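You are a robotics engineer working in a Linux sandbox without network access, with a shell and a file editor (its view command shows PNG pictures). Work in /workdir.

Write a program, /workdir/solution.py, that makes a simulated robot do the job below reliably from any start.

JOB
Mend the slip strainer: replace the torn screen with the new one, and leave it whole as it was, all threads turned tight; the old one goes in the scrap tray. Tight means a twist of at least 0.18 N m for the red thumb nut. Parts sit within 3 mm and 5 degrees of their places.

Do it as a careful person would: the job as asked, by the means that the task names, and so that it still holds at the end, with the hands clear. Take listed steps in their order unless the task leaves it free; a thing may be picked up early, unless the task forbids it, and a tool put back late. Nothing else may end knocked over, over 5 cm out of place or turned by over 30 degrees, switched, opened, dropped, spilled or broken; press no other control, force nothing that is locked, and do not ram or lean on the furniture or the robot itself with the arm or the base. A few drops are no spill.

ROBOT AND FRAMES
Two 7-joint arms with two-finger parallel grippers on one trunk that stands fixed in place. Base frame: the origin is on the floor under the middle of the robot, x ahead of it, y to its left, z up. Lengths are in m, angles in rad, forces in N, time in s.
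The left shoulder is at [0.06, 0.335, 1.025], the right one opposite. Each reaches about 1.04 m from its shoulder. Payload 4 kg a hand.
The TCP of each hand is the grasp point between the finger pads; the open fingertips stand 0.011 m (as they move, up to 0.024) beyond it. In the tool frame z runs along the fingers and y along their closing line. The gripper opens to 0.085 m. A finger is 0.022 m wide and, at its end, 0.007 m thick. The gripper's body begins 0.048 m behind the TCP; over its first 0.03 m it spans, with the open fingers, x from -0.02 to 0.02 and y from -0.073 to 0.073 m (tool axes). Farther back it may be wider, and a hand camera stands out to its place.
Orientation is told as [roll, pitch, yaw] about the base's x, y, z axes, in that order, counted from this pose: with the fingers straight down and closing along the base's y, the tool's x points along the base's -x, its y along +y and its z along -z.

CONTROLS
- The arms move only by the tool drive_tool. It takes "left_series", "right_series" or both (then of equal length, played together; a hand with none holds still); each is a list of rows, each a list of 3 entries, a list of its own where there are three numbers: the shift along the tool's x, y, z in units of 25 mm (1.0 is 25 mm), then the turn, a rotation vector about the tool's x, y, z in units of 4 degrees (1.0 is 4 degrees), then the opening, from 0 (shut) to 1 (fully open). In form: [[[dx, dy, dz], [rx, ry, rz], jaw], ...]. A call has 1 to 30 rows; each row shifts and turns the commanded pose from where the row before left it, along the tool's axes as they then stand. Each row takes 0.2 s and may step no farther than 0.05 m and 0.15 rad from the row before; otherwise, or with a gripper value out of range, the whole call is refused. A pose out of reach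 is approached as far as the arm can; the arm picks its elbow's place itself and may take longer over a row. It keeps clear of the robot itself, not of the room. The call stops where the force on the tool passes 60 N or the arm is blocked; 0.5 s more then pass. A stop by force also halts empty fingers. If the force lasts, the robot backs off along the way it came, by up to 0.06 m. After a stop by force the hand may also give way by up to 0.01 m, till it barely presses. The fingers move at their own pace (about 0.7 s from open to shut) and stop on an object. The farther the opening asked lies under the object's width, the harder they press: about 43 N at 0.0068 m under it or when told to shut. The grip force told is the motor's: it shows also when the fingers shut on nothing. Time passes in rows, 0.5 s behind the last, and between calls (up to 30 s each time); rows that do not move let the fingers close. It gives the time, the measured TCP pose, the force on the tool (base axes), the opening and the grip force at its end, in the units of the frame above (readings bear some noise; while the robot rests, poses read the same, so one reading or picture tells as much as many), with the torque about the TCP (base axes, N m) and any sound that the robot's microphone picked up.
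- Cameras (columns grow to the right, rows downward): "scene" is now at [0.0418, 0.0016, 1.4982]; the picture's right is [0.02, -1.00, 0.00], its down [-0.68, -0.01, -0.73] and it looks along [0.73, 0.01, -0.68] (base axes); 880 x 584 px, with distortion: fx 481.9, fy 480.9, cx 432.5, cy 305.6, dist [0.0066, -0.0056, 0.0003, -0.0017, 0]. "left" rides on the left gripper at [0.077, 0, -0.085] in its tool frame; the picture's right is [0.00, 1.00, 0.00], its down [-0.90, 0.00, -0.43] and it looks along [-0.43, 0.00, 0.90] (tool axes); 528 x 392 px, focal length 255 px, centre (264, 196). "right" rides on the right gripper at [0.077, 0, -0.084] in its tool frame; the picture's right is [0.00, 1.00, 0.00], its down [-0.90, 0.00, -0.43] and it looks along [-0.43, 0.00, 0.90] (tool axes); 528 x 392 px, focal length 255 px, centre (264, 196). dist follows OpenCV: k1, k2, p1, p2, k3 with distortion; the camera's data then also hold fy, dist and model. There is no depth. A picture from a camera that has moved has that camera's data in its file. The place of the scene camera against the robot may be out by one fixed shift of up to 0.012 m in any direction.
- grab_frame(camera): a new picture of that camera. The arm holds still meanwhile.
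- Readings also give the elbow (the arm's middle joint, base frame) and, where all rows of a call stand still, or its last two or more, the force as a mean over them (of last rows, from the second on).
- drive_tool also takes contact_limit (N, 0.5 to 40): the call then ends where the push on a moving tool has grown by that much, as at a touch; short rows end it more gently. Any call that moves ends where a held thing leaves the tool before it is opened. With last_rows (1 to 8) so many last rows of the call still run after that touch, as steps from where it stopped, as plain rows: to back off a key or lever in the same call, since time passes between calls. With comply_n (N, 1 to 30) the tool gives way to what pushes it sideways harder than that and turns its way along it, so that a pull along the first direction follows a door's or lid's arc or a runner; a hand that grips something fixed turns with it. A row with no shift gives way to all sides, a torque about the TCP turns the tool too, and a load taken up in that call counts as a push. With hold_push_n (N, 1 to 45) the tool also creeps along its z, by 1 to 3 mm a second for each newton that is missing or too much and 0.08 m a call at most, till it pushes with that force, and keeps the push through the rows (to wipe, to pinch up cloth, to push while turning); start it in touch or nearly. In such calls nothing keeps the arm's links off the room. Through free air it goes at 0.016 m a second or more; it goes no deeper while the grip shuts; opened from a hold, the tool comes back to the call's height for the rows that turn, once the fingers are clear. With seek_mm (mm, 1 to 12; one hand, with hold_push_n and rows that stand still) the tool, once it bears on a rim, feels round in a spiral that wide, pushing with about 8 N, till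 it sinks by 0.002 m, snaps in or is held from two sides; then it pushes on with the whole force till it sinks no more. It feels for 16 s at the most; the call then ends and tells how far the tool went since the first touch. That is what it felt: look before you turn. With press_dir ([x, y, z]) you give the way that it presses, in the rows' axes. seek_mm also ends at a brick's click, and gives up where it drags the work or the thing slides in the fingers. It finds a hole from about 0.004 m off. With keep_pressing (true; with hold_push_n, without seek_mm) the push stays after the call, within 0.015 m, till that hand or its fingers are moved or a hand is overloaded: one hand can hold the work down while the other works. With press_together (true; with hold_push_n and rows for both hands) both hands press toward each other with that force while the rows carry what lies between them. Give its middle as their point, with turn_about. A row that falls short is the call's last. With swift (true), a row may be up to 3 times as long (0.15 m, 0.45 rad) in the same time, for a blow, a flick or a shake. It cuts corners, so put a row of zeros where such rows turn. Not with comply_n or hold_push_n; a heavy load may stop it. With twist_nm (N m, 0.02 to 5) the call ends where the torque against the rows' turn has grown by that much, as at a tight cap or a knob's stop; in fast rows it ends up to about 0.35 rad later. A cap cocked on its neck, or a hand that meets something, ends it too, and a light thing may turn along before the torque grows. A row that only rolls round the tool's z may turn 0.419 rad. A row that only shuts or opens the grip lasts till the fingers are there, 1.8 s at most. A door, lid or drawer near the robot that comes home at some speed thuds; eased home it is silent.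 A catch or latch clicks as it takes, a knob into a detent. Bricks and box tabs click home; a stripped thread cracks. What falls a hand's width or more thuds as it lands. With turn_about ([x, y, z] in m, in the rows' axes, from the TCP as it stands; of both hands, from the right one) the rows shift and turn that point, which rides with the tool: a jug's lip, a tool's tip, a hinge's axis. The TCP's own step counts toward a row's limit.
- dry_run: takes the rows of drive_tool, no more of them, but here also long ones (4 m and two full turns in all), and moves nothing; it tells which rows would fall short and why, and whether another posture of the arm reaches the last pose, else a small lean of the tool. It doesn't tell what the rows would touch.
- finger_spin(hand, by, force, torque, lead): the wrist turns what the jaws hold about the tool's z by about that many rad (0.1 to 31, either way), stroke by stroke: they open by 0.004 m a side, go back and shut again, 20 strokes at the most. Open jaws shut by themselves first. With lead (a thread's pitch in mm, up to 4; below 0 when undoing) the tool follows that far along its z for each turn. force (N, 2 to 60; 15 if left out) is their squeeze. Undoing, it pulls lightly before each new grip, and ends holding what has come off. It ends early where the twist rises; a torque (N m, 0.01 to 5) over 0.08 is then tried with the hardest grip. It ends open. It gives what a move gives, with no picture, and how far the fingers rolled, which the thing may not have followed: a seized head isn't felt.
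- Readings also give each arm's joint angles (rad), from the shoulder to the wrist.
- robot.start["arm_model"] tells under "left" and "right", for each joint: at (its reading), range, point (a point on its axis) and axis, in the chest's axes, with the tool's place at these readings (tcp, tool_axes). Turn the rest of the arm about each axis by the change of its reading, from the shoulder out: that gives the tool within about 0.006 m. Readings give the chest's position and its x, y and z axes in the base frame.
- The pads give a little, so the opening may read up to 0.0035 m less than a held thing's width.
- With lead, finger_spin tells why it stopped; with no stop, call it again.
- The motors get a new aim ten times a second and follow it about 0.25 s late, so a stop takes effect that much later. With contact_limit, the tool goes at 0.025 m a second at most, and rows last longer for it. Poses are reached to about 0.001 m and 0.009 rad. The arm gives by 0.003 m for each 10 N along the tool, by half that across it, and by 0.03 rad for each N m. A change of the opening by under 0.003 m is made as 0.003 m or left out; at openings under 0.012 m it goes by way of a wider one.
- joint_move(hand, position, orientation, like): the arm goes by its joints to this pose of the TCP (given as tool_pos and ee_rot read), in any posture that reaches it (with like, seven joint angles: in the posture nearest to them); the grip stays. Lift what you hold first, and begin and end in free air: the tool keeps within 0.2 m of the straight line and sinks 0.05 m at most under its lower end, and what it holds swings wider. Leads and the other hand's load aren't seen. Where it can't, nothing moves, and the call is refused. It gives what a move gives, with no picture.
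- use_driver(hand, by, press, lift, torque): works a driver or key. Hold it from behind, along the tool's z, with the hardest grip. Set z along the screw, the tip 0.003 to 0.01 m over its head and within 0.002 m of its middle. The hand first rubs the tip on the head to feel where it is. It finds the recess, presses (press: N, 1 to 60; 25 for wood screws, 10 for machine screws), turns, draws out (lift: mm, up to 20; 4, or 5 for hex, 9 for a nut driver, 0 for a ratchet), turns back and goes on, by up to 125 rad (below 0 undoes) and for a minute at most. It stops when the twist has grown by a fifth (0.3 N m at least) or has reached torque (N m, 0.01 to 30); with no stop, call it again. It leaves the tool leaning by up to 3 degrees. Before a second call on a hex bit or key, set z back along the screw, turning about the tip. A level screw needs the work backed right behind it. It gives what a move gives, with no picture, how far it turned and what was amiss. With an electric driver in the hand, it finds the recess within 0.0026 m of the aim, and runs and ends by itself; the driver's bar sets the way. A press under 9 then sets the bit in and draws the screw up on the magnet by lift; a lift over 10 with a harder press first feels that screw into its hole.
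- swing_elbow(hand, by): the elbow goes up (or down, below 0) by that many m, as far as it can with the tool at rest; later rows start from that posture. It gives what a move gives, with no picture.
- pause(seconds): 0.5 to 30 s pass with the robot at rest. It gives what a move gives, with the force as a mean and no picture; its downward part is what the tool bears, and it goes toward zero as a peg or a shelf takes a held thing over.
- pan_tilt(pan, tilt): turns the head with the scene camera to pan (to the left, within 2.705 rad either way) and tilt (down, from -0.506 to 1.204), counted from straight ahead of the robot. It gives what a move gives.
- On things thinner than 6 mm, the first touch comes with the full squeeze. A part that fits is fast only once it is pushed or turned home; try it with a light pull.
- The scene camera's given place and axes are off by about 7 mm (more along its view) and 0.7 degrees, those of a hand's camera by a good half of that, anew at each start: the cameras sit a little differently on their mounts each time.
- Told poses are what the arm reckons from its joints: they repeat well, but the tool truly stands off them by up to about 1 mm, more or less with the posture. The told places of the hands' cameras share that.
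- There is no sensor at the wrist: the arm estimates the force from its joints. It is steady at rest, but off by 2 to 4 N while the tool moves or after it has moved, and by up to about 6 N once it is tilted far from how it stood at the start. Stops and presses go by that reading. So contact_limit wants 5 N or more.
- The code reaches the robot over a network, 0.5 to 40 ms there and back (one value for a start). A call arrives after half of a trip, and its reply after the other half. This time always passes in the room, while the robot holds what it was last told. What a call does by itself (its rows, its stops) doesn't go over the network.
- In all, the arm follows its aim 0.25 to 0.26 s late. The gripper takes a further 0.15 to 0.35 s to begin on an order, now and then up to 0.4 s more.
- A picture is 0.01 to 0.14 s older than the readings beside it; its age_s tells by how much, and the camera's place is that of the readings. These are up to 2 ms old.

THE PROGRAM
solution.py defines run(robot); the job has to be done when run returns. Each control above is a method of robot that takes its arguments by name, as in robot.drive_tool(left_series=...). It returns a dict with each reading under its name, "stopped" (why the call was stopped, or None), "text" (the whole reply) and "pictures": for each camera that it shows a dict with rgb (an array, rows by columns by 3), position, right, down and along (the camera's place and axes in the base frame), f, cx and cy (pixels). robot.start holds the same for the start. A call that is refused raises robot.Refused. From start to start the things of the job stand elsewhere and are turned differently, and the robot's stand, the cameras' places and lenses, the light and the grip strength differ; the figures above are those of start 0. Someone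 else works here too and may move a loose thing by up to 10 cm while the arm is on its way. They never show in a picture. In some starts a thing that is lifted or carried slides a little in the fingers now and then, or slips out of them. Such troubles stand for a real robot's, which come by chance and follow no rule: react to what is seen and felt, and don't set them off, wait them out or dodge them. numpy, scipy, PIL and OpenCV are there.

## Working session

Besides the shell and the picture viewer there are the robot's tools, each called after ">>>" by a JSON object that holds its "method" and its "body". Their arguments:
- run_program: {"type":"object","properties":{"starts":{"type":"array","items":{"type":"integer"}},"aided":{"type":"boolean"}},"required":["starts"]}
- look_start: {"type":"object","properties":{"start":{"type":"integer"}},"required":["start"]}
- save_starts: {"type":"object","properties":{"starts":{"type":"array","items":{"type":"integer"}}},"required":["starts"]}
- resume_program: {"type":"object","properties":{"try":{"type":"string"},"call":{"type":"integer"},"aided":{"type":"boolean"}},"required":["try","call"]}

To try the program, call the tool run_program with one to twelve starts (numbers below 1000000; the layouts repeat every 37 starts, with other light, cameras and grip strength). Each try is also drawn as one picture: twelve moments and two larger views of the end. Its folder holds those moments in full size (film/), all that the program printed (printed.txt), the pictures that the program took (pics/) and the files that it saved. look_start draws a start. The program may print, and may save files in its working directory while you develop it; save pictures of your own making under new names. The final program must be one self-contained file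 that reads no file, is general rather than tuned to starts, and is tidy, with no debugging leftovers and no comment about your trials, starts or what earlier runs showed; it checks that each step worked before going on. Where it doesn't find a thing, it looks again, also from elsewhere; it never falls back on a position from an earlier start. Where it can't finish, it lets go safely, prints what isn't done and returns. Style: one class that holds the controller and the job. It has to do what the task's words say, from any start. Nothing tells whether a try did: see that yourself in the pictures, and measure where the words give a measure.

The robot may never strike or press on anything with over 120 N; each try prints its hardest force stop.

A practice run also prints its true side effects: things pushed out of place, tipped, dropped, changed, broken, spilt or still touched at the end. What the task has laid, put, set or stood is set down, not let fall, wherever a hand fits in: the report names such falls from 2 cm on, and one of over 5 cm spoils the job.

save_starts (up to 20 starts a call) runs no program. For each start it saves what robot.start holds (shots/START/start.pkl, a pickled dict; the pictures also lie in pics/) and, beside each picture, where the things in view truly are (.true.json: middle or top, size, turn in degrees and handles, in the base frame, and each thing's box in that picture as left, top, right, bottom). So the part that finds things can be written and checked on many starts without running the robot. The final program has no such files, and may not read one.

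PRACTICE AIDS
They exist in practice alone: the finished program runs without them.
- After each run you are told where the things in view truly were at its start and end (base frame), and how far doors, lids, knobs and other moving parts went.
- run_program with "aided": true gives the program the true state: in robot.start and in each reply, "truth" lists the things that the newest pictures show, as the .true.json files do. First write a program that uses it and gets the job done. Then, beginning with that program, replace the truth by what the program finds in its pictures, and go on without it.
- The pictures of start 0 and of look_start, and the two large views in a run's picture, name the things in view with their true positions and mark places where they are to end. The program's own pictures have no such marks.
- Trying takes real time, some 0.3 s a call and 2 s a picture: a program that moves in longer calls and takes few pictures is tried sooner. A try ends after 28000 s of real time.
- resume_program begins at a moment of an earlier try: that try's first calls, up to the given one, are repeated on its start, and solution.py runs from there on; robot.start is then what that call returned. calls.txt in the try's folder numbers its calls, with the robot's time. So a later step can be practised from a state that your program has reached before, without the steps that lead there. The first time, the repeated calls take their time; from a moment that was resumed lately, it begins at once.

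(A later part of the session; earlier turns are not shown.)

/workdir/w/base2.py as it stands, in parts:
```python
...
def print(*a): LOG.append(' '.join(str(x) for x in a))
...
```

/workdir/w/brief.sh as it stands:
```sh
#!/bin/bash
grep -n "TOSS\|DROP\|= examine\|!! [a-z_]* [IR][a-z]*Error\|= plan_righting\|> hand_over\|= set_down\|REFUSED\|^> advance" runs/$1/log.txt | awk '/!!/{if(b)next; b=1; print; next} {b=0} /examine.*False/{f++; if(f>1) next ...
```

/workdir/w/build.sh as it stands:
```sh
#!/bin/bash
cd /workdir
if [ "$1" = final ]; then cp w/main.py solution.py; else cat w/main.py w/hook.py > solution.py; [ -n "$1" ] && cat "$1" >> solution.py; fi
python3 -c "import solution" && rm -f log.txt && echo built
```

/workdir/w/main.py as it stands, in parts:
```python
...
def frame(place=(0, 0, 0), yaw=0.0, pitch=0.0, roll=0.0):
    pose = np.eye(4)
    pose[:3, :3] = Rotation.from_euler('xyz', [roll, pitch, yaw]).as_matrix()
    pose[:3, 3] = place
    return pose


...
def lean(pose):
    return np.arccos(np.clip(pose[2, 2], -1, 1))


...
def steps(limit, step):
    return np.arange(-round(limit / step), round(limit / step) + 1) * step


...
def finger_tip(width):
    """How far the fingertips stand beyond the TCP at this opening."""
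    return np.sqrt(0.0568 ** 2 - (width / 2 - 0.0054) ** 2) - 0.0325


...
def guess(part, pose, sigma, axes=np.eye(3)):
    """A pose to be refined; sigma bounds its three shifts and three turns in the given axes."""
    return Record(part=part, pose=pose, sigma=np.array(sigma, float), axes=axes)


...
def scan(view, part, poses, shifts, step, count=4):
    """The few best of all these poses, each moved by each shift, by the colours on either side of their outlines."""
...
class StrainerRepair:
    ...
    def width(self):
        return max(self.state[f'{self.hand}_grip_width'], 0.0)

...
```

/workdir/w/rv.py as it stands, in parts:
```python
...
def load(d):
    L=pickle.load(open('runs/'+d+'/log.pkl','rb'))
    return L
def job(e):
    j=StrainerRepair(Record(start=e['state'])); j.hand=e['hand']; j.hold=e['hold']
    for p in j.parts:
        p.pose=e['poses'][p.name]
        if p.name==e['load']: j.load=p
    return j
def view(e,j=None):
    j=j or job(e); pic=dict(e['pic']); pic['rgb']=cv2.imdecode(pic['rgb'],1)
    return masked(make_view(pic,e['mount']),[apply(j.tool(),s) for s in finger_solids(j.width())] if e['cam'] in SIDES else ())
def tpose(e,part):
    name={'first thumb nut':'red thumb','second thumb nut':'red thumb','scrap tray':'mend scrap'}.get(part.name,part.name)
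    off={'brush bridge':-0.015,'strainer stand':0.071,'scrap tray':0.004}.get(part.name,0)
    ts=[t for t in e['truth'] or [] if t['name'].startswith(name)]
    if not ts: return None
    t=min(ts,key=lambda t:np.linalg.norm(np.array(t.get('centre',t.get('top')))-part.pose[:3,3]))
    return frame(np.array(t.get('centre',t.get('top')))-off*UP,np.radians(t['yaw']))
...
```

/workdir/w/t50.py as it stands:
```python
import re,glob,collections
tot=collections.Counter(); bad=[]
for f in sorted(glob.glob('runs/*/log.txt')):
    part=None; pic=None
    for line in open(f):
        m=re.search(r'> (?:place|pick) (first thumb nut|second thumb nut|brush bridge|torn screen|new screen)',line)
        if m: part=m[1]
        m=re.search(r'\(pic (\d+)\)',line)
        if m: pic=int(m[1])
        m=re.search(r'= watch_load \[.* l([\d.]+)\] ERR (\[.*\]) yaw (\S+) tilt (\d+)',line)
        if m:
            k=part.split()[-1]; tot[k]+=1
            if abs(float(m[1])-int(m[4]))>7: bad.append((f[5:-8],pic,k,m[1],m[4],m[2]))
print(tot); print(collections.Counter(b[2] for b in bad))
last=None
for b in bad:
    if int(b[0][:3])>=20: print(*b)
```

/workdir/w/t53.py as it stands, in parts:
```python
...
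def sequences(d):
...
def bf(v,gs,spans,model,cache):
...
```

```bash
cd /workdir; for s in 1132 1124; do echo == $s; w/brief.sh 038_start$s 150 | grep -v "set_down True"; done; python3 w/t50.py | grep "^038"; ls -l --time-style=full-iso runs/038_start1132 runs/038_start1124 | head -30; uptime; ps aux --sort=-%cpu | head -5
```

```text
== 1132
50:> advance first nut table
146:> advance second nut table
230:> advance brush bridge table
300:> advance torn screen tray
382:> advance new screen seat
457:> advance brush bridge seat
528:> advance second nut seat
594:> advance second nut seat
668:> advance first nut seat
750: = set_down False 
791:> advance first nut seat
== 1124
50:> advance first nut table
132:> advance second nut table
217:> advance brush bridge table
287:> advance torn screen tray
367:> advance new screen seat
437:> advance brush bridge seat
511:> advance second nut seat
582:> advance second nut seat
662:> advance first nut seat
729:> advance first nut seat
runs/038_start1124:
total 7036
-rw-r--r-- 1 agent agent    9735 1970-01-01 00:00:00.000000000 +0000 calls.txt
drwxr-xr-x 2 agent agent    4096 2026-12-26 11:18:51.463124218 +0000 film
-rw-r--r-- 1 agent agent 1596428 1970-01-01 00:00:00.000000000 +0000 film.png
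-rw-r--r-- 1 agent agent 5212348 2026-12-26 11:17:21.823120438 +0000 log.pkl
-rw-r--r-- 1 agent agent   68245 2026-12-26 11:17:21.817369017 +0000 log.txt
-rw-r--r-- 1 agent agent  190576 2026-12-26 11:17:21.828129165 +0000 map.pkl
drwxr-xr-x 2 agent agent   12288 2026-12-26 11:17:15.633716174 +0000 pics
-rw-r--r-- 1 agent agent      94 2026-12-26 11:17:21.828129165 +0000 printed.txt
-rw-r--r-- 1 agent agent   90742 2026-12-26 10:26:10.730882086 +0000 solution.py

runs/038_start1132:
total 6640
-rw-r--r-- 1 agent agent   10705 1970-01-01 00:00:00.000000000 +0000 calls.txt
drwxr-xr-x 2 agent agent    4096 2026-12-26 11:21:12.727130177 +0000 film
-rw-r--r-- 1 agent agent 1584911 1970-01-01 00:00:00.000000000 +0000 film.png
-rw-r--r-- 1 agent agent 4809908 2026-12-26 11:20:03.359127251 +0000 log.pkl
-rw-r--r-- 1 agent agent   74026 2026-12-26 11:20:03.353263836 +0000 log.txt
-rw-r--r-- 1 agent agent  190576 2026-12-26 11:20:03.364954555 +0000 map.pkl
drwxr-xr-x 2 agent agent   12288 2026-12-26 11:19:54.289295743 +0000 pics
-rw-r--r-- 1 agent agent      94 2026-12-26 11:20:03.364954555 +0000 printed.txt
-rw-r--r-- 1 agent agent   90742 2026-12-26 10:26:06.740223212 +0000 solution.py
 11:21:34 up 21:06,  0 users,  load average: 0.00, 0.00, 0.00
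USER       PID %CPU %MEM    VSZ   RSS TTY      STAT START   TIME COMMAND
root      6054  0.5  0.0      0     0 ?        I    Dec25   5:06 [kdamond.0]
root         1  0.5  0.3  67304 14880 ?        S<Ll Dec25   6:51 /process_api --firecracker-init --addr 0.0.0.0:2024 --max-ws-buffer-size 32768 --block-local-connections --log-vsock-port 5002 --control-vsock-port 5001 --listen-vsock-port 2024 --tcp-readiness-only --auth-required
root        43  0.0  0.0      0     0 ?        SN   Dec25   0:16 [khugepaged]
```

```bash
cd /workdir; sed -n 690,792p runs/038_start1132/log.txt | grep -v "\. fit" | cut -c1-200; python3 -m pyflakes w/main.py 2>&1 | head; grep -n "#" w/main.py | head -40
```

```text
      = track first thumb nut True [0.5409 0.3313 0.7480 y-105 l0.0] ERR [1.9, 1.3, 0.0] yaw -0.5 tilt 0 (0.3s)
    = close_in True (1.0s)
    #353 drive_ l5  t 1111 [0.5408 0.3311 0.7659] [ 0.    0.   -2.63] F [-0.  1.  1.] w 0.0276 j7 -0.35  
  > place first thumb nut seat
    #354 drive_ l6  t 1113 [0.5407 0.3312 0.7839] [ 0.    0.   -2.63] F [-0.  1. -2.] w 0.0276 j7 -0.36  
    #355 look left (pic 85)
    = watch_load [0.5394 0.3306 0.7642 y-105 l0.8] ERR [0.4, 0.6, -1.8] yaw 0.1 tilt 1 hold [-0.0015 -0.0002  0.0197] (0.2s)
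    = choose_goal seat [0.5772 0.2092 0.8830 y-110 l0.0] (0.0s)
    > set_down first thumb nut seat
      #356 drive_ l9  t 1115 [0.5403 0.3305 0.8766] [ 0.    0.   -2.63] F [-0.  1.  1.] w 0.0276 j7 -0.39  
      #357 drive_ l5  t 1117 [0.556  0.2825 0.8756] [ 0.   -0.   -2.67] F [0. 1. 0.] w 0.0276 j7 -0.46  
      #358 drive_ l6  t 1118 [0.5562 0.2829 0.9286] [ 0.   -0.   -2.67] F [ 0.  1. -0.] w 0.0276 j7 -0.47  
      #359 drive_ l6  t 1120 [0.5794 0.2092 0.9284] [-0.   -0.01 -2.71] F [-1.  1.  0.] w 0.0276 j7 -0.57  
      #360 look left (pic 86)
      = watch_load [0.5780 0.2091 0.9097 y-110 l1.8] ERR [1.0, 0.1, -0.3] yaw 0.3 tilt 1 hold [-0.0011 -0.0004  0.0187] (0.2s)
      = track_stand True [0.5911 0.1257 0.7400 y-80 l0.0] ERR [0.1, -0.3, -0.0] yaw -0.1 tilt 0 (0.0s)
      #361 drive_ l3  t 1122 [0.5771 0.2104 0.9283] [ 0.01  0.01 -2.72] F [-1. -1.  0.] w 0.0276 j7 -0.56  
      #362 drive_ l3 {'contact_limit': 8} t 1123 [0.5773 0.2089 0.9148] [ 0.01  0.02 -2.72] F [-1.  2. -0.] w 0.0276 j7 -0.56  
      #363 drive_ l3  t 1124 [0.5773 0.209  0.9148] [ 0.01  0.02 -2.72] F [-1.  2. -0.] w 0.0276 j7 -0.56  
      #364 look left (pic 87)
      = watch_load [0.5767 0.2087 0.8967 y-111 l0.3] ERR [0.7, 0.7, -0.3] yaw 0.4 tilt 1 hold [-0.0011 -0.0001  0.0181] (0.2s)
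      = track_stand True [0.5915 0.1258 0.7400 y-80 l0.0] ERR [0.5, -0.2, -0.0] yaw -0.3 tilt 0 (0.0s)
      #365 drive_ l3  t 1125 [0.5782 0.21   0.9149] [ 0.01  0.01 -2.71] F [-1.  1. -0.] w 0.0276 j7 -0.57  
      #366 drive_ l3  t 1126 [0.5783 0.2101 0.9136] [ 0.01  0.01 -2.71] F [-2.  2. -0.] w 0.0276 j7 -0.57  
      #367 drive_ l3  t 1127 [0.5774 0.2103 0.9145] [ 0.01  0.02 -2.72] F [-1.  1. -0.] w 0.0276 j7 -0.56  
      #368 look left (pic 88)
      = watch_load [0.5768 0.2103 0.8964 y-110 l0.4] ERR [0.8, 0.3, 0.4] yaw 0.6 tilt 1 hold [-0.0009 -0.0004  0.018 ] (0.2s)
      = track_stand True [0.5915 0.1259 0.7400 y-80 l0.0] ERR [0.5, -0.1, -0.0] yaw -0.3 tilt 0 (0.0s)
      #369 drive_ l3  t 1129 [0.5778 0.2094 0.9141] [ 0.01  0.02 -2.72] F [-1.  1. -0.] w 0.0276 j7 -0.56  
      #370 drive_ l3  t 1130 [0.5785 0.2093 0.9141] [ 0.    0.01 -2.72] F [-0.  0.  0.] w 0.0276 j7 -0.56  
      #371 drive_ l15 {'contact_limit': 6} t 1133 [0.578  0.2105 0.9012] [ 0.01  0.01 -2.72] F [1. 3. 1.] w 0.0276 j7 -0.56 stopped in row 13 (left hand): the force on the tool changed by as much as w
      #372 look left (pic 89)
      = watch_load [0.5791 0.2112 0.8859 y-111 l1.1] ERR [3.1, 1.2, 2.9] yaw -0.1 tilt 0 hold [ 0.0012 -0.0003  0.0154] (0.2s)
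      #373 drive_ l6 {'hold_push_n': 8} t 1135 [0.578  0.2105 0.9012] [ 0.    0.01 -2.72] F [-2.  5.  8.] w 0.0276 j7 -0.56  
      #374 look left (pic 90)
      = watch_load [0.5796 0.2117 0.8864 y-111 l1.6] ERR [3.6, 1.7, 3.4] yaw -0.7 tilt 0 hold [ 0.0017 -0.0005  0.0148] (0.2s)
      #375 drive_ l6 {'hold_push_n': 8, 'seek_mm': 3} t 1146 [0.578  0.2106 0.9009] [ 0.01  0.01 -2.7 ] F [-1.  2.  1.] w 0.0276 j7 -0.57 stopped in row 6 (left hand): it sank and bears again, or is h
      #376 look left (pic 91)
      = watch_load [0.5796 0.2118 0.8861 y-110 l1.7] ERR [3.6, 1.8, 3.1] yaw 0.2 tilt 0 hold [ 0.0018 -0.0005  0.0148] (0.2s)
      #377 drive_ l5  t 1147 [0.5786 0.2104 0.9137] [ 0.01  0.01 -2.7 ] F [-1.  1. -0.] w 0.0276 j7 -0.57  
      #378 look left (pic 92)
      = watch_load [0.5780 0.2099 0.8964 y-110 l0.2] ERR [1.0, -0.1, 0.4] yaw 0.1 tilt 0 hold [-0.001  -0.      0.0173] (0.2s)
    = set_down False (1.4s)
    = choose_goal seat [0.5773 0.2097 0.8830 y-170 l0.0] (0.0s)
    > set_down first thumb nut seat
      #379 drive_ l3  t 1149 [0.5784 0.2103 0.9223] [ 0.01  0.01 -2.7 ] F [ 0.  1. -1.] w 0.0276 j7 -0.57  
      #380 drive_ l11  t 1152 [0.5784 0.2107 0.9224] [0.01 0.02 2.52] F [-0.  1.  0.] w 0.0276 j7 0.36  
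      #381 drive_ l3  t 1153 [0.5785 0.2098 0.9222] [0.01 0.02 2.53] F [-0.  1.  0.] w 0.0276 j7 0.35  
      #382 drive_ l3  t 1154 [0.578  0.2088 0.9257] [0.01 0.02 2.53] F [-0.  1.  1.] w 0.0276 j7 0.35  
      #383 look left (pic 93)
      = watch_load [0.5772 0.2096 0.9068 y-171 l2.2] ERR [1.2, 0.6, -1.2] yaw -0.5 tilt 0 hold [-0.0014 -0.0005  0.0189] (0.2s)
      = track_stand True [0.5915 0.1266 0.7400 y-80 l0.0] ERR [0.5, 0.6, -0.0] yaw -0.3 tilt 0 (0.0s)
      #384 drive_ l3  t 1155 [0.5784 0.2095 0.9257] [ 0.01 -0.03  2.53] F [-0.  2.  0.] w 0.0276 j7 0.34  
      #385 drive_ l3 {'contact_limit': 8} t 1156 [0.5782 0.209  0.9144] [ 0.02 -0.02  2.53] F [-1.  1. -0.] w 0.0276 j7 0.34  
      #386 drive_ l3  t 1157 [0.5789 0.2095 0.9154] [ 0.01 -0.02  2.54] F [-1.  1. -0.] w 0.0276 j7 0.33  
      #387 drive_ l3  t 1158 [0.5787 0.2092 0.9148] [ 0.01 -0.03  2.54] F [-0.  2.  0.] w 0.0276 j7 0.33  
      #388 look left (pic 94)
      = watch_load [0.5772 0.2103 0.8966 y-170 l0.3] ERR [1.2, 0.3, -0.4] yaw -0.7 tilt 2 hold [-0.0013 -0.0002  0.0183] (0.2s)
      = track_stand True [0.5915 0.1267 0.7400 y-80 l0.0] ERR [0.5, 0.7, -0.0] yaw -0.2 tilt 0 (0.0s)
      #389 drive_ l3  t 1160 [0.5778 0.2093 0.9148] [ 0.   -0.02  2.53] F [ 0.  2. -0.] w 0.0276 j7 0.33  
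      #390 drive_ l3  t 1161 [0.5777 0.2096 0.9136] [ 0.   -0.02  2.53] F [-1.  2. -0.] w 0.0276 j7 0.33  
      #391 drive_ l14 {'contact_limit': 6} t 1163 [0.5788 0.2085 0.9053] [ 0.01 -0.02  2.53] F [-0.  2.  1.] w 0.0276 j7 0.34 stopped in row 9 (left hand): the force on the tool changed by as much as 
      #392 look left (pic 95)
      = watch_load [0.5778 0.2094 0.8869 y-170 l0.4] ERR [0.8, -0.6, -1.1] yaw 0.5 tilt 2 hold [-0.0009 -0.0004  0.0184] (0.2s)
      #393 drive_ l6 {'hold_push_n': 8} t 1165 [0.5778 0.2091 0.9008] [ 0.01 -0.02  2.53] F [-2.  2.  8.] w 0.0276 j7 0.34  
      #394 look left (pic 96)
      = watch_load [0.5779 0.2093 0.8836 y-170 l2.5] ERR [1.9, -0.7, 0.6] yaw -0.3 tilt 0 hold [ 0.0003 -0.0004  0.0172] (0.2s)
    = set_down True (0.8s)
    #395 drive_ l5  t 1168 [0.5778 0.2091 0.9008] [ 0.01 -0.02  2.53] F [ 0.  1. -0.] w 0.0456 j7 0.34  
    #396 drive_ l6  t 1169 [0.5793 0.209  0.9262] [ 0.02 -0.03  2.53] F [-0.  0. -0.] w 0.0456 j7 0.34  
    #397 drive_ l3  t 1170 [0.5775 0.209  0.9306] [ 0.01 -0.02  2.53] F [-1.  1. -1.] w 0.0456 j7 0.34  
    #398 look left (pic 97)
    = track_stand True [0.5917 0.1265 0.7400 y-80 l0.0] ERR [0.7, 0.5, -0.0] yaw -0.1 tilt 0 (0.0s)
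    = track first thumb nut True [0.5773 0.2098 0.8828 y-171 l2.0] ERR [1.3, -0.2, -0.2] yaw -0.7 tilt 0 (0.0s)
> advance first thumb nut seat
  > run_down first thumb nut
python3.13: No module named pyflakes
13:# The robot
24:# The table and its map
32:# The strainer; heights count from the table
44:# Geometry
127:# The arm and the gripper
239:# The parts. Features are outlines to look for: the silhouette of a 'solid' or what shows through a 'hole', with the
240:# colour on its inner side (None for any edge). Marks are points that have a colour or, with a negative weight, lie
241:# just beside it. Sites are places to pinch.
376:# Pictures
710:    # The job
829:    # Threads
906:    # Picking and placing
1074:    # Planning
1205:    # The map of the table
1240:    # Seeing
1433:    # Moving
```

```bash
cd /workdir; cat > w/t55.py <<'EOF'
from t14 import *
import re
from multiprocessing import Pool
from t53 import sequences, bf
def watch(j,v,hold,ft,times):
    part,tool=j.load,j.tool()
    model=Record(**{**vars(part),'features':part.features+times*part.bores})
    fm=Record(**{**vars(part),'features':part.features+ft*part.bores})
    sigma=[0.005,0.001,0.005,0.03,0.15,0.3]
    expected=tool@hold
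    if 'poses' not in v.cache:
        pads=tool@frame([0,0,0.012])
        swings=[pads@frame(pitch=a)@np.linalg.inv(pads)@expected for a in steps(0.8,0.08)]
        slides=np.stack(np.meshgrid(steps(0.015,0.003),[0.0],steps(0.015,0.003)),-1).reshape(-1,3)
        v.cache['poses']=[expected]+scan(v,part,swings,slides@tool[:3,:3].T,0.002)
    stayed,slid=(bf(v,[guess(fm,p,sigma,tool[:3,:3]) for p in r],s,model,v.cache) for r,s in (([expected],(3,2,2)),(v.cache['poses'],(14,10,7,5,3,2,2))))
    if slid and (slid.pose-tool)[:3,3]@tool[:3,2]>finger_tip(j.width())+0.007: slid=None
    found=slid if slid and (not stayed or slid.merit>1.2*stayed.merit) else stayed
    return found.pose if found else expected
VAR=[(0,0),(0,2),(1,1),(2,2)]
def one(d):
    seqs=sequences(d)
    if not seqs: return []
    L=load(d); out=[]
    for s in seqs:
        for k,a,b in s:
            e=L[k]; j=job(e)
            if j.load is None or b>5: continue
            t=tpose(e,Record(name=j.load.name,pose=j.tool()@j.hold))
            if t is None or not 0.88<t[2,3]<0.8895: continue
            v=view(e,j); v.cache={}
            out.append([d,k,t[2,3]]+[(lambda p:((p[2,3]-t[2,3])*1000,np.degrees(lean(p))-b))(watch(j,v,j.hold,*var)) for var in VAR])
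    return out
if __name__=='__main__':
    ds=[x[5:-8] for x in sorted(glob.glob('runs/*/log.pkl')) if int(x[5:8])>=27]
    with Pool(2) as p: R=sum(p.map(one,ds,1),[])
    for r in R:
        if any(abs(x[0])>2.4 or abs(x[1])>6 for x in r[3:]): print(r[0],r[1],r[2],np.round(r[3:],1).tolist())
    A=np.array([r[3:] for r in R]); print(len(A),'mean',A.mean(0).T,'sd',A.std(0).T)
EOF
time OMP_NUM_THREADS=1 python3 w/t55.py
```

```text
038_start1132 89 0.883 [[2.7, 1.1], [2.7, 1.1], [2.6, 1.0], [2.5, 1.0]]
038_start1132 90 0.883 [[3.1, 1.2], [3.1, 1.2], [3.0, 1.2], [2.8, 1.1]]
038_start1132 91 0.883 [[2.9, 1.6], [2.9, 1.6], [2.8, 1.5], [2.6, 1.4]]
133 mean [[0.4936 0.4936 0.5074 0.5142]
 [0.7411 0.7411 0.7772 0.8035]] sd [[0.7975 0.7975 0.782  0.7662]
 [0.554  0.554  0.5958 0.6386]]
real	0m29.858s
user	0m56.117s
sys	0m0.919s
```

```bash
cd /workdir; w/build.sh final; cmp solution.py w/main.py && wc -l solution.py; grep -n "open(\|pickle\|truth\|imwrite" solution.py
```

```text
built
1596 solution.py
```

>>> {"method": "run_program", "body": {"starts": [2024,2025,2026,2027,2028,2029,2030,2031,2032,2033,2034,2035]}}

```text
start 2024: the program ran to its end; ended at 1394 s after 430 calls; force stops 0; side effects: none; picture: runs/039_start2024/film.png
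truly, at the start (base frame, m): strainer stand middle [0.644, 0.122, 0.811], turned -87.0 degrees; new screen middle [0.761, 0.334, 0.76], turned -94.0 degrees; brush bridge middle [0.644, 0.122, 0.853], turned -87.0 degrees; red thumb nut middle [0.64, 0.206, 0.876], turned -87.0 degrees; red thumb nut middle [0.648, 0.037, 0.876], turned -87.0 degrees; torn screen middle [0.644, 0.122, 0.827], turned -87.0 degrees; mend scrap top [0.65, -0.128, 0.744], turned -90.0 degrees; square rod middle [0.605, 0.424, 0.781], turned -90.0 degrees; square rod middle [0.605, 0.46, 0.781], turned -90.0 degrees; scrap tray middle [0.65, -0.128, 0.754], turned -90.0 degrees; square rod middle [0.605, 0.496, 0.781], turned -90.0 degrees; rod block middle [0.605, 0.46, 0.752], turned -90.0 degrees; upturned bud vase middle [0.745, 0.46, 0.799], turned -90.0 degrees
truly, at the end (base frame, m): strainer stand middle [0.644, 0.121, 0.811], turned -87.0 degrees; new screen middle [0.644, 0.122, 0.827], turned -122.0 degrees; brush bridge middle [0.644, 0.122, 0.853], turned -87.0 degrees; red thumb nut middle [0.64, 0.206, 0.876], turned -123.0 degrees; red thumb nut middle [0.648, 0.036, 0.876], turned 163.0 degrees; torn screen middle [0.65, -0.128, 0.764], turned -87.0 degrees; mend scrap top [0.65, -0.128, 0.744], turned -90.0 degrees; square rod middle [0.605, 0.496, 0.781], turned -90.0 degrees; square rod middle [0.605, 0.46, 0.781], turned -90.0 degrees; square rod middle [0.605, 0.424, 0.781], turned -90.0 degrees; rod block middle [0.605, 0.46, 0.752], turned -90.0 degrees
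The strainer is mended and the torn screen lies in the scrap tray.

start 2025: the program ran to its end; ended at 1456 s after 446 calls; force stops 0; side effects: none; picture: runs/039_start2025/film.png
truly, at the start (base frame, m): strainer stand middle [0.591, 0.145, 0.811], turned -95.0 degrees; new screen middle [0.763, 0.217, 0.76], turned -86.0 degrees; brush bridge middle [0.591, 0.145, 0.853], turned -95.0 degrees; red thumb nut middle [0.598, 0.229, 0.876], turned -95.0 degrees; red thumb nut middle [0.584, 0.06, 0.876], turned -95.0 degrees; torn screen middle [0.591, 0.145, 0.827], turned -95.0 degrees; mend scrap top [0.669, -0.109, 0.744], turned 3.0 degrees; square rod middle [0.605, 0.324, 0.781], turned -90.0 degrees; square rod middle [0.605, 0.36, 0.781], turned -90.0 degrees; square rod middle [0.605, 0.396, 0.781], turned -90.0 degrees; rod block middle [0.605, 0.36, 0.752], turned -90.0 degrees
truly, at the end (base frame, m): strainer stand middle [0.59, 0.145, 0.811], turned -95.0 degrees; new screen middle [0.59, 0.145, 0.827], turned -91.0 degrees; brush bridge middle [0.59, 0.144, 0.853], turned -95.0 degrees; red thumb nut middle [0.597, 0.229, 0.876], turned 139.0 degrees; red thumb nut middle [0.583, 0.06, 0.876], turned 176.0 degrees; torn screen middle [0.669, -0.109, 0.764], turned -101.0 degrees; mend scrap top [0.669, -0.109, 0.744], turned 3.0 degrees; square rod middle [0.605, 0.396, 0.781], turned -90.0 degrees; square rod middle [0.605, 0.36, 0.781], turned -90.0 degrees; rod block middle [0.605, 0.36, 0.752], turned -90.0 degrees; square rod middle [0.605, 0.324, 0.781], turned -90.0 degrees
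The strainer is mended and the torn screen lies in the scrap tray.

start 2026: the program ran to its end; ended at 1454 s after 443 calls; force stops 0; side effects: none; picture: runs/039_start2026/film.png
truly, at the start (base frame, m): strainer stand middle [0.622, 0.111, 0.811], turned -95.0 degrees; new screen middle [0.799, 0.161, 0.76], turned 6.0 degrees; brush bridge middle [0.622, 0.111, 0.853], turned -95.0 degrees; red thumb nut middle [0.629, 0.196, 0.876], turned -95.0 degrees; red thumb nut middle [0.615, 0.027, 0.876], turned -95.0 degrees; torn screen middle [0.622, 0.111, 0.827], turned -95.0 degrees; mend scrap top [0.7, -0.178, 0.744], turned -90.0 degrees; square rod middle [0.655, 0.374, 0.781], turned -90.0 degrees; square rod middle [0.655, 0.41, 0.781], turned -90.0 degrees; square rod middle [0.655, 0.446, 0.781], turned -90.0 degrees; rod block middle [0.655, 0.41, 0.752], turned -90.0 degrees; upturned bud vase middle [0.795, 0.41, 0.799], turned -90.0 degrees; scrap tray middle [0.7, -0.178, 0.754], turned -90.0 degrees
truly, at the end (base frame, m): strainer stand middle [0.622, 0.111, 0.811], turned -95.0 degrees; new screen middle [0.622, 0.111, 0.827], turned -19.0 degrees; brush bridge middle [0.622, 0.111, 0.853], turned -95.0 degrees; red thumb nut middle [0.629, 0.196, 0.876], turned -149.0 degrees; red thumb nut middle [0.614, 0.027, 0.876], turned 102.0 degrees; torn screen middle [0.7, -0.178, 0.764], turned -106.0 degrees; mend scrap top [0.7, -0.178, 0.744], turned -90.0 degrees; square rod middle [0.655, 0.446, 0.781], turned -90.0 degrees; square rod middle [0.655, 0.41, 0.781], turned -90.0 degrees
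The strainer is mended and the torn screen lies in the scrap tray.

start 2027: the program ran to its end; ended at 1433 s after 432 calls; force stops 0; side effects: none; picture: runs/039_start2027/film.png
truly, at the start (base frame, m): strainer stand middle [0.654, 0.073, 0.811], turned -98.0 degrees; new screen middle [0.827, 0.089, 0.76], turned -160.0 degrees; brush bridge middle [0.654, 0.073, 0.853], turned -98.0 degrees; red thumb nut middle [0.667, 0.157, 0.876], turned -98.0 degrees; red thumb nut middle [0.642, -0.011, 0.876], turned -98.0 degrees; torn screen middle [0.654, 0.073, 0.827], turned -98.0 degrees; mend scrap top [0.664, -0.215, 0.744], turned -6.0 degrees; square rod middle [0.655, 0.274, 0.781], turned -90.0 degrees; square rod middle [0.655, 0.31, 0.781], turned -90.0 degrees; square rod middle [0.655, 0.346, 0.781], turned -90.0 degrees; rod block middle [0.655, 0.31, 0.752], turned -90.0 degrees; scrap tray middle [0.664, -0.215, 0.754], turned -6.0 degrees; upturned bud vase middle [0.795, 0.31, 0.799], turned -90.0 degrees
truly, at the end (base frame, m): strainer stand middle [0.654, 0.073, 0.811], turned -98.0 degrees; new screen middle [0.654, 0.072, 0.827], turned -174.0 degrees; brush bridge middle [0.655, 0.073, 0.853], turned -99.0 degrees; red thumb nut middle [0.666, 0.157, 0.876], turned 104.0 degrees; red thumb nut middle [0.642, -0.012, 0.876], turned -56.0 degrees; torn screen middle [0.665, -0.215, 0.764], turned -111.0 degrees; mend scrap top [0.664, -0.215, 0.744], turned -6.0 degrees
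The strainer is mended and the torn screen lies in the scrap tray.

start 2028: the program ran to its end; ended at 1474 s after 444 calls; force stops 0; side effects: none; picture: runs/039_start2028/film.png
truly, at the start (base frame, m): strainer stand middle [0.677, 0.023, 0.811], turned -93.0 degrees; new screen middle [0.846, 0.061, 0.76], turned -60.0 degrees; brush bridge middle [0.677, 0.023, 0.853], turned -93.0 degrees; red thumb nut middle [0.681, 0.108, 0.876], turned -93.0 degrees; red thumb nut middle [0.673, -0.062, 0.876], turned -93.0 degrees; torn screen middle [0.677, 0.023, 0.827], turned -93.0 degrees; mend scrap top [0.755, -0.223, 0.744], turned 131.0 degrees; square rod middle [0.705, 0.224, 0.781], turned -90.0 degrees; square rod middle [0.705, 0.26, 0.781], turned -90.0 degrees; square rod middle [0.705, 0.296, 0.781], turned -90.0 degrees
truly, at the end (base frame, m): strainer stand middle [0.677, 0.024, 0.811], turned -93.0 degrees; new screen middle [0.677, 0.024, 0.827], turned -67.0 degrees; brush bridge middle [0.677, 0.023, 0.853], turned -93.0 degrees; red thumb nut middle [0.681, 0.109, 0.876], turned 127.0 degrees; red thumb nut middle [0.672, -0.061, 0.876], turned -112.0 degrees; torn screen middle [0.755, -0.223, 0.764], turned -95.0 degrees; mend scrap top [0.755, -0.223, 0.744], turned 131.0 degrees
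The strainer is mended and the torn screen lies in the scrap tray.

start 2029: the program ran to its end; ended at 1462 s after 428 calls; force stops 0; side effects: none; picture: runs/039_start2029/film.png
truly, at the start (base frame, m): strainer stand middle [0.696, -0.066, 0.811], turned -84.0 degrees; new screen middle [0.751, 0.152, 0.76], turned -70.0 degrees; brush bridge middle [0.696, -0.066, 0.853], turned -84.0 degrees; red thumb nut middle [0.687, 0.018, 0.876], turned -84.0 degrees; red thumb nut middle [0.704, -0.151, 0.876], turned -84.0 degrees; torn screen middle [0.696, -0.066, 0.827], turned -84.0 degrees; mend scrap top [0.7, -0.278, 0.744], turned -90.0 degrees; scrap tray middle [0.7, -0.278, 0.754], turned -90.0 degrees
truly, at the end (base frame, m): strainer stand middle [0.695, -0.066, 0.811], turned -84.0 degrees; new screen middle [0.695, -0.066, 0.827], turned -83.0 degrees; brush bridge middle [0.695, -0.066, 0.853], turned -85.0 degrees; red thumb nut middle [0.686, 0.018, 0.876], turned -25.0 degrees; red thumb nut middle [0.704, -0.151, 0.876], turned -66.0 degrees; torn screen middle [0.699, -0.278, 0.764], turned -76.0 degrees; mend scrap top [0.7, -0.278, 0.744], turned -90.0 degrees
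The strainer is mended and the torn screen lies in the scrap tray.

start 2030: the program ran to its end; ended at 1476 s after 439 calls; force stops 0; side effects: none; picture: runs/039_start2030/film.png
truly, at the start (base frame, m): strainer stand middle [0.576, -0.03, 0.811], turned -90.0 degrees; new screen middle [0.749, -0.086, 0.76], turned 62.0 degrees; brush bridge middle [0.576, -0.03, 0.853], turned -90.0 degrees; red thumb nut middle [0.575, 0.055, 0.876], turned -90.0 degrees; red thumb nut middle [0.576, -0.115, 0.876], turned -90.0 degrees; torn screen middle [0.576, -0.03, 0.827], turned -90.0 degrees; mend scrap top [0.65, -0.278, 0.744], turned -90.0 degrees
truly, at the end (base frame, m): strainer stand middle [0.575, -0.031, 0.811], turned -90.0 degrees; new screen middle [0.576, -0.031, 0.827], turned 61.0 degrees; brush bridge middle [0.575, -0.03, 0.853], turned -90.0 degrees; red thumb nut middle [0.575, 0.054, 0.876], turned -170.0 degrees; red thumb nut middle [0.575, -0.116, 0.876], turned -14.0 degrees; torn screen middle [0.651, -0.277, 0.764], turned -91.0 degrees; mend scrap top [0.65, -0.278, 0.744], turned -90.0 degrees; square rod middle [0.605, 0.346, 0.781], turned -90.0 degrees
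The strainer is mended and the torn screen lies in the scrap tray.

start 2031: the program ran to its end; ended at 1408 s after 424 calls; force stops 0; side effects: none; picture: runs/039_start2031/film.png
truly, at the start (base frame, m): strainer stand middle [0.682, -0.062, 0.811], turned -92.0 degrees; new screen middle [0.622, 0.166, 0.76], turned -87.0 degrees; brush bridge middle [0.682, -0.062, 0.853], turned -92.0 degrees; red thumb nut middle [0.685, 0.023, 0.876], turned -92.0 degrees; red thumb nut middle [0.679, -0.147, 0.876], turned -92.0 degrees; torn screen middle [0.682, -0.062, 0.827], turned -92.0 degrees; mend scrap top [0.65, -0.278, 0.744], turned -90.0 degrees; square rod middle [0.605, 0.274, 0.781], turned -90.0 degrees; square rod middle [0.605, 0.31, 0.781], turned -90.0 degrees; square rod middle [0.605, 0.346, 0.781], turned -90.0 degrees
truly, at the end (base frame, m): strainer stand middle [0.682, -0.062, 0.811], turned -92.0 degrees; new screen middle [0.682, -0.062, 0.827], turned -85.0 degrees; brush bridge middle [0.682, -0.063, 0.853], turned -92.0 degrees; red thumb nut middle [0.685, 0.023, 0.876], turned -153.0 degrees; red thumb nut middle [0.678, -0.147, 0.876], turned -86.0 degrees; torn screen middle [0.65, -0.277, 0.764], turned -76.0 degrees; mend scrap top [0.65, -0.278, 0.744], turned -90.0 degrees; square rod middle [0.605, 0.346, 0.781], turned -90.0 degrees
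The strainer is mended and the torn screen lies in the scrap tray.

start 2032: the program ran to its end; ended at 1409 s after 437 calls; force stops 0; side effects: none; picture: runs/039_start2032/film.png
truly, at the start (base frame, m): strainer stand middle [0.614, -0.103, 0.811], turned -91.0 degrees; new screen middle [0.705, 0.097, 0.76], turned 78.0 degrees; brush bridge middle [0.614, -0.103, 0.853], turned -91.0 degrees; red thumb nut middle [0.615, -0.018, 0.876], turned -91.0 degrees; red thumb nut middle [0.613, -0.188, 0.876], turned -91.0 degrees; torn screen middle [0.614, -0.103, 0.827], turned -91.0 degrees; mend scrap top [0.65, -0.328, 0.744], turned -90.0 degrees; square rod middle [0.605, 0.224, 0.781], turned -90.0 degrees; square rod middle [0.605, 0.26, 0.781], turned -90.0 degrees; square rod middle [0.605, 0.296, 0.781], turned -90.0 degrees; scrap tray middle [0.65, -0.328, 0.754], turned -90.0 degrees; rod block middle [0.605, 0.26, 0.752], turned -90.0 degrees
truly, at the end (base frame, m): strainer stand middle [0.614, -0.103, 0.811], turned -91.0 degrees; new screen middle [0.614, -0.103, 0.827], turned 47.0 degrees; brush bridge middle [0.614, -0.103, 0.853], turned -91.0 degrees; red thumb nut middle [0.615, -0.018, 0.876], turned -88.0 degrees; red thumb nut middle [0.612, -0.188, 0.876], turned -85.0 degrees; torn screen middle [0.656, -0.333, 0.764], turned -89.0 degrees; mend scrap top [0.65, -0.328, 0.744], turned -90.0 degrees
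The strainer is mended and the torn screen lies in the scrap tray.

start 2033: the program ran to its end; ended at 1405 s after 430 calls; force stops 0; side effects: none; picture: runs/039_start2033/film.png
truly, at the start (base frame, m): strainer stand middle [0.634, 0.107, 0.811], turned -87.0 degrees; new screen middle [0.798, 0.087, 0.76], turned -96.0 degrees; brush bridge middle [0.634, 0.107, 0.853], turned -87.0 degrees; red thumb nut middle [0.629, 0.192, 0.876], turned -87.0 degrees; red thumb nut middle [0.638, 0.022, 0.876], turned -87.0 degrees; torn screen middle [0.634, 0.107, 0.827], turned -87.0 degrees; mend scrap top [0.7, -0.178, 0.744], turned -90.0 degrees; square rod middle [0.655, 0.374, 0.781], turned -90.0 degrees; square rod middle [0.655, 0.41, 0.781], turned -90.0 degrees; square rod middle [0.655, 0.446, 0.781], turned -90.0 degrees; rod block middle [0.655, 0.41, 0.752], turned -90.0 degrees; upturned bud vase middle [0.795, 0.41, 0.799], turned -90.0 degrees
truly, at the end (base frame, m): strainer stand middle [0.633, 0.107, 0.811], turned -87.0 degrees; new screen middle [0.634, 0.107, 0.827], turned -98.0 degrees; brush bridge middle [0.634, 0.107, 0.853], turned -87.0 degrees; red thumb nut middle [0.629, 0.192, 0.876], turned -170.0 degrees; red thumb nut middle [0.638, 0.022, 0.876], turned 131.0 degrees; torn screen middle [0.7, -0.178, 0.764], turned -90.0 degrees; mend scrap top [0.7, -0.178, 0.744], turned -90.0 degrees; square rod middle [0.655, 0.446, 0.781], turned -90.0 degrees; square rod middle [0.655, 0.41, 0.781], turned -90.0 degrees
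The strainer is mended and the torn screen lies in the scrap tray.

start 2034: the program ran to its end; ended at 1466 s after 447 calls; force stops 0; side effects: none; picture: runs/039_start2034/film.png
truly, at the start (base frame, m): strainer stand middle [0.6, 0.106, 0.811], turned -80.0 degrees; new screen middle [0.773, 0.18, 0.76], turned 88.0 degrees; brush bridge middle [0.6, 0.106, 0.853], turned -80.0 degrees; red thumb nut middle [0.585, 0.19, 0.876], turned -80.0 degrees; red thumb nut middle [0.616, 0.022, 0.876], turned -80.0 degrees; torn screen middle [0.6, 0.106, 0.827], turned -80.0 degrees; mend scrap top [0.65, -0.228, 0.744], turned -90.0 degrees; square rod middle [0.605, 0.324, 0.781], turned -90.0 degrees; square rod middle [0.605, 0.36, 0.781], turned -90.0 degrees; square rod middle [0.605, 0.396, 0.781], turned -90.0 degrees; rod block middle [0.605, 0.36, 0.752], turned -90.0 degrees; upturned bud vase middle [0.745, 0.36, 0.799], turned -90.0 degrees; bisque collar middle [0.745, 0.36, 0.755], turned -90.0 degrees
truly, at the end (base frame, m): strainer stand middle [0.6, 0.106, 0.811], turned -79.0 degrees; new screen middle [0.6, 0.105, 0.827], turned 82.0 degrees; brush bridge middle [0.6, 0.107, 0.853], turned -79.0 degrees; red thumb nut middle [0.584, 0.19, 0.876], turned -129.0 degrees; red thumb nut middle [0.616, 0.022, 0.876], turned 92.0 degrees; torn screen middle [0.649, -0.227, 0.764], turned -105.0 degrees; mend scrap top [0.65, -0.228, 0.744], turned -90.0 degrees; square rod middle [0.605, 0.396, 0.781], turned -90.0 degrees; square rod middle [0.605, 0.36, 0.781], turned -90.0 degrees; rod block middle [0.605, 0.36, 0.752], turned -90.0 degrees
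The strainer is mended and the torn screen lies in the scrap tray.

start 2035: the program ran to its end; ended at 1490 s after 449 calls; force stops 0; side effects: none; picture: runs/039_start2035/film.png
truly, at the start (base frame, m): strainer stand middle [0.599, 0.046, 0.811], turned -90.0 degrees; new screen middle [0.769, 0.131, 0.76], turned 48.0 degrees; brush bridge middle [0.599, 0.046, 0.853], turned -90.0 degrees; red thumb nut middle [0.599, 0.131, 0.876], turned -90.0 degrees; red thumb nut middle [0.599, -0.039, 0.876], turned -90.0 degrees; torn screen middle [0.599, 0.046, 0.827], turned -90.0 degrees; mend scrap top [0.65, -0.228, 0.744], turned -90.0 degrees; square rod middle [0.605, 0.324, 0.781], turned -90.0 degrees; square rod middle [0.605, 0.36, 0.781], turned -90.0 degrees; square rod middle [0.605, 0.396, 0.781], turned -90.0 degrees; scrap tray middle [0.65, -0.228, 0.754], turned -90.0 degrees; rod block middle [0.605, 0.36, 0.752], turned -90.0 degrees
truly, at the end (base frame, m): strainer stand middle [0.598, 0.046, 0.811], turned -90.0 degrees; new screen middle [0.598, 0.047, 0.827], turned 49.0 degrees; brush bridge middle [0.599, 0.046, 0.853], turned -90.0 degrees; red thumb nut middle [0.598, 0.131, 0.876], turned -132.0 degrees; red thumb nut middle [0.599, -0.039, 0.876], turned -130.0 degrees; torn screen middle [0.652, -0.226, 0.764], turned -91.0 degrees; mend scrap top [0.65, -0.228, 0.744], turned -90.0 degrees; square rod middle [0.605, 0.396, 0.781], turned -90.0 degrees; square rod middle [0.605, 0.36, 0.781], turned -90.0 degrees; rod block middle [0.605, 0.36, 0.752], turned -90.0 degrees
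The strainer is mended and the torn screen lies in the scrap tray.
```

```bash
cd /workdir; cmp solution.py runs/039_start2035/solution.py && echo same; grep -i "spin" runs/039_start2035/calls.txt | cut -c1-260; python3 - <<'EOF'
import glob,cv2,numpy as np,os
print(sorted(os.listdir('runs/039_start2035/film')))
EOF
```

```text
same
39 173.7 s finger_spin
47 264.0 s finger_spin
55 302.6 s finger_spin
89 434.6 s finger_spin
96 522.5 s finger_spin
102 573.4 s finger_spin
316 975.3 s finger_spin
323 1050.1 s finger_spin
331 1093.2 s finger_spin
337 1114.2 s finger_spin
344 1133.7 s finger_spin
396 1274.0 s finger_spin
403 1348.2 s finger_spin
410 1399.4 s finger_spin
416 1420.5 s finger_spin
421 1436.8 s finger_spin
['00_0s.png', '01_24s.png', '02_46s.png', '03_74s.png', '04_174s.png', '05_303s.png', '06_435s.png', '07_605s.png', '08_747s.png', '09_975s.png', '10_1173s.png', '11_1490s.png']
```

View /workdir/runs/039_start2035/film.png

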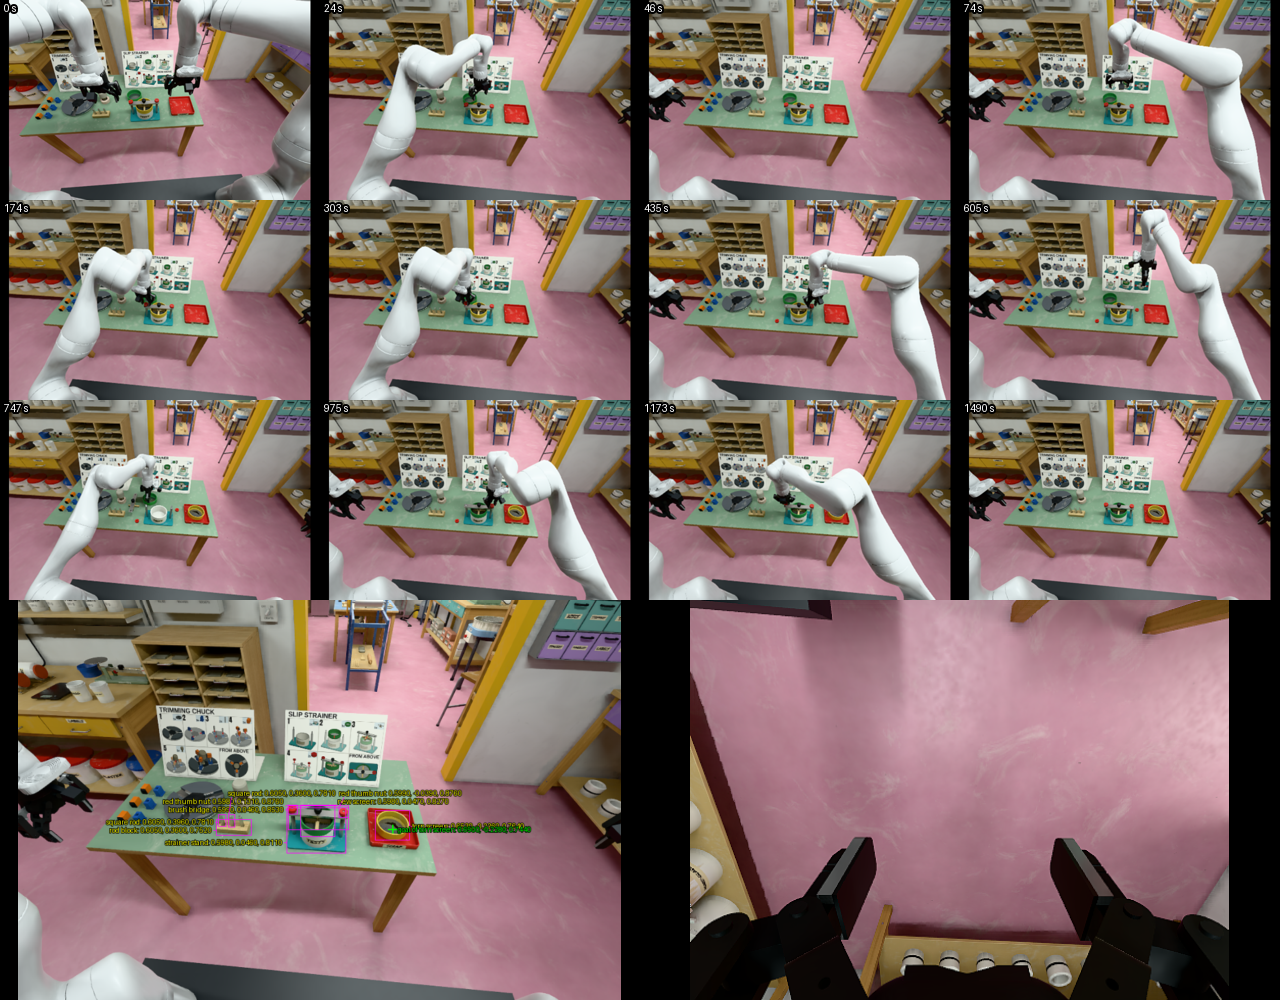

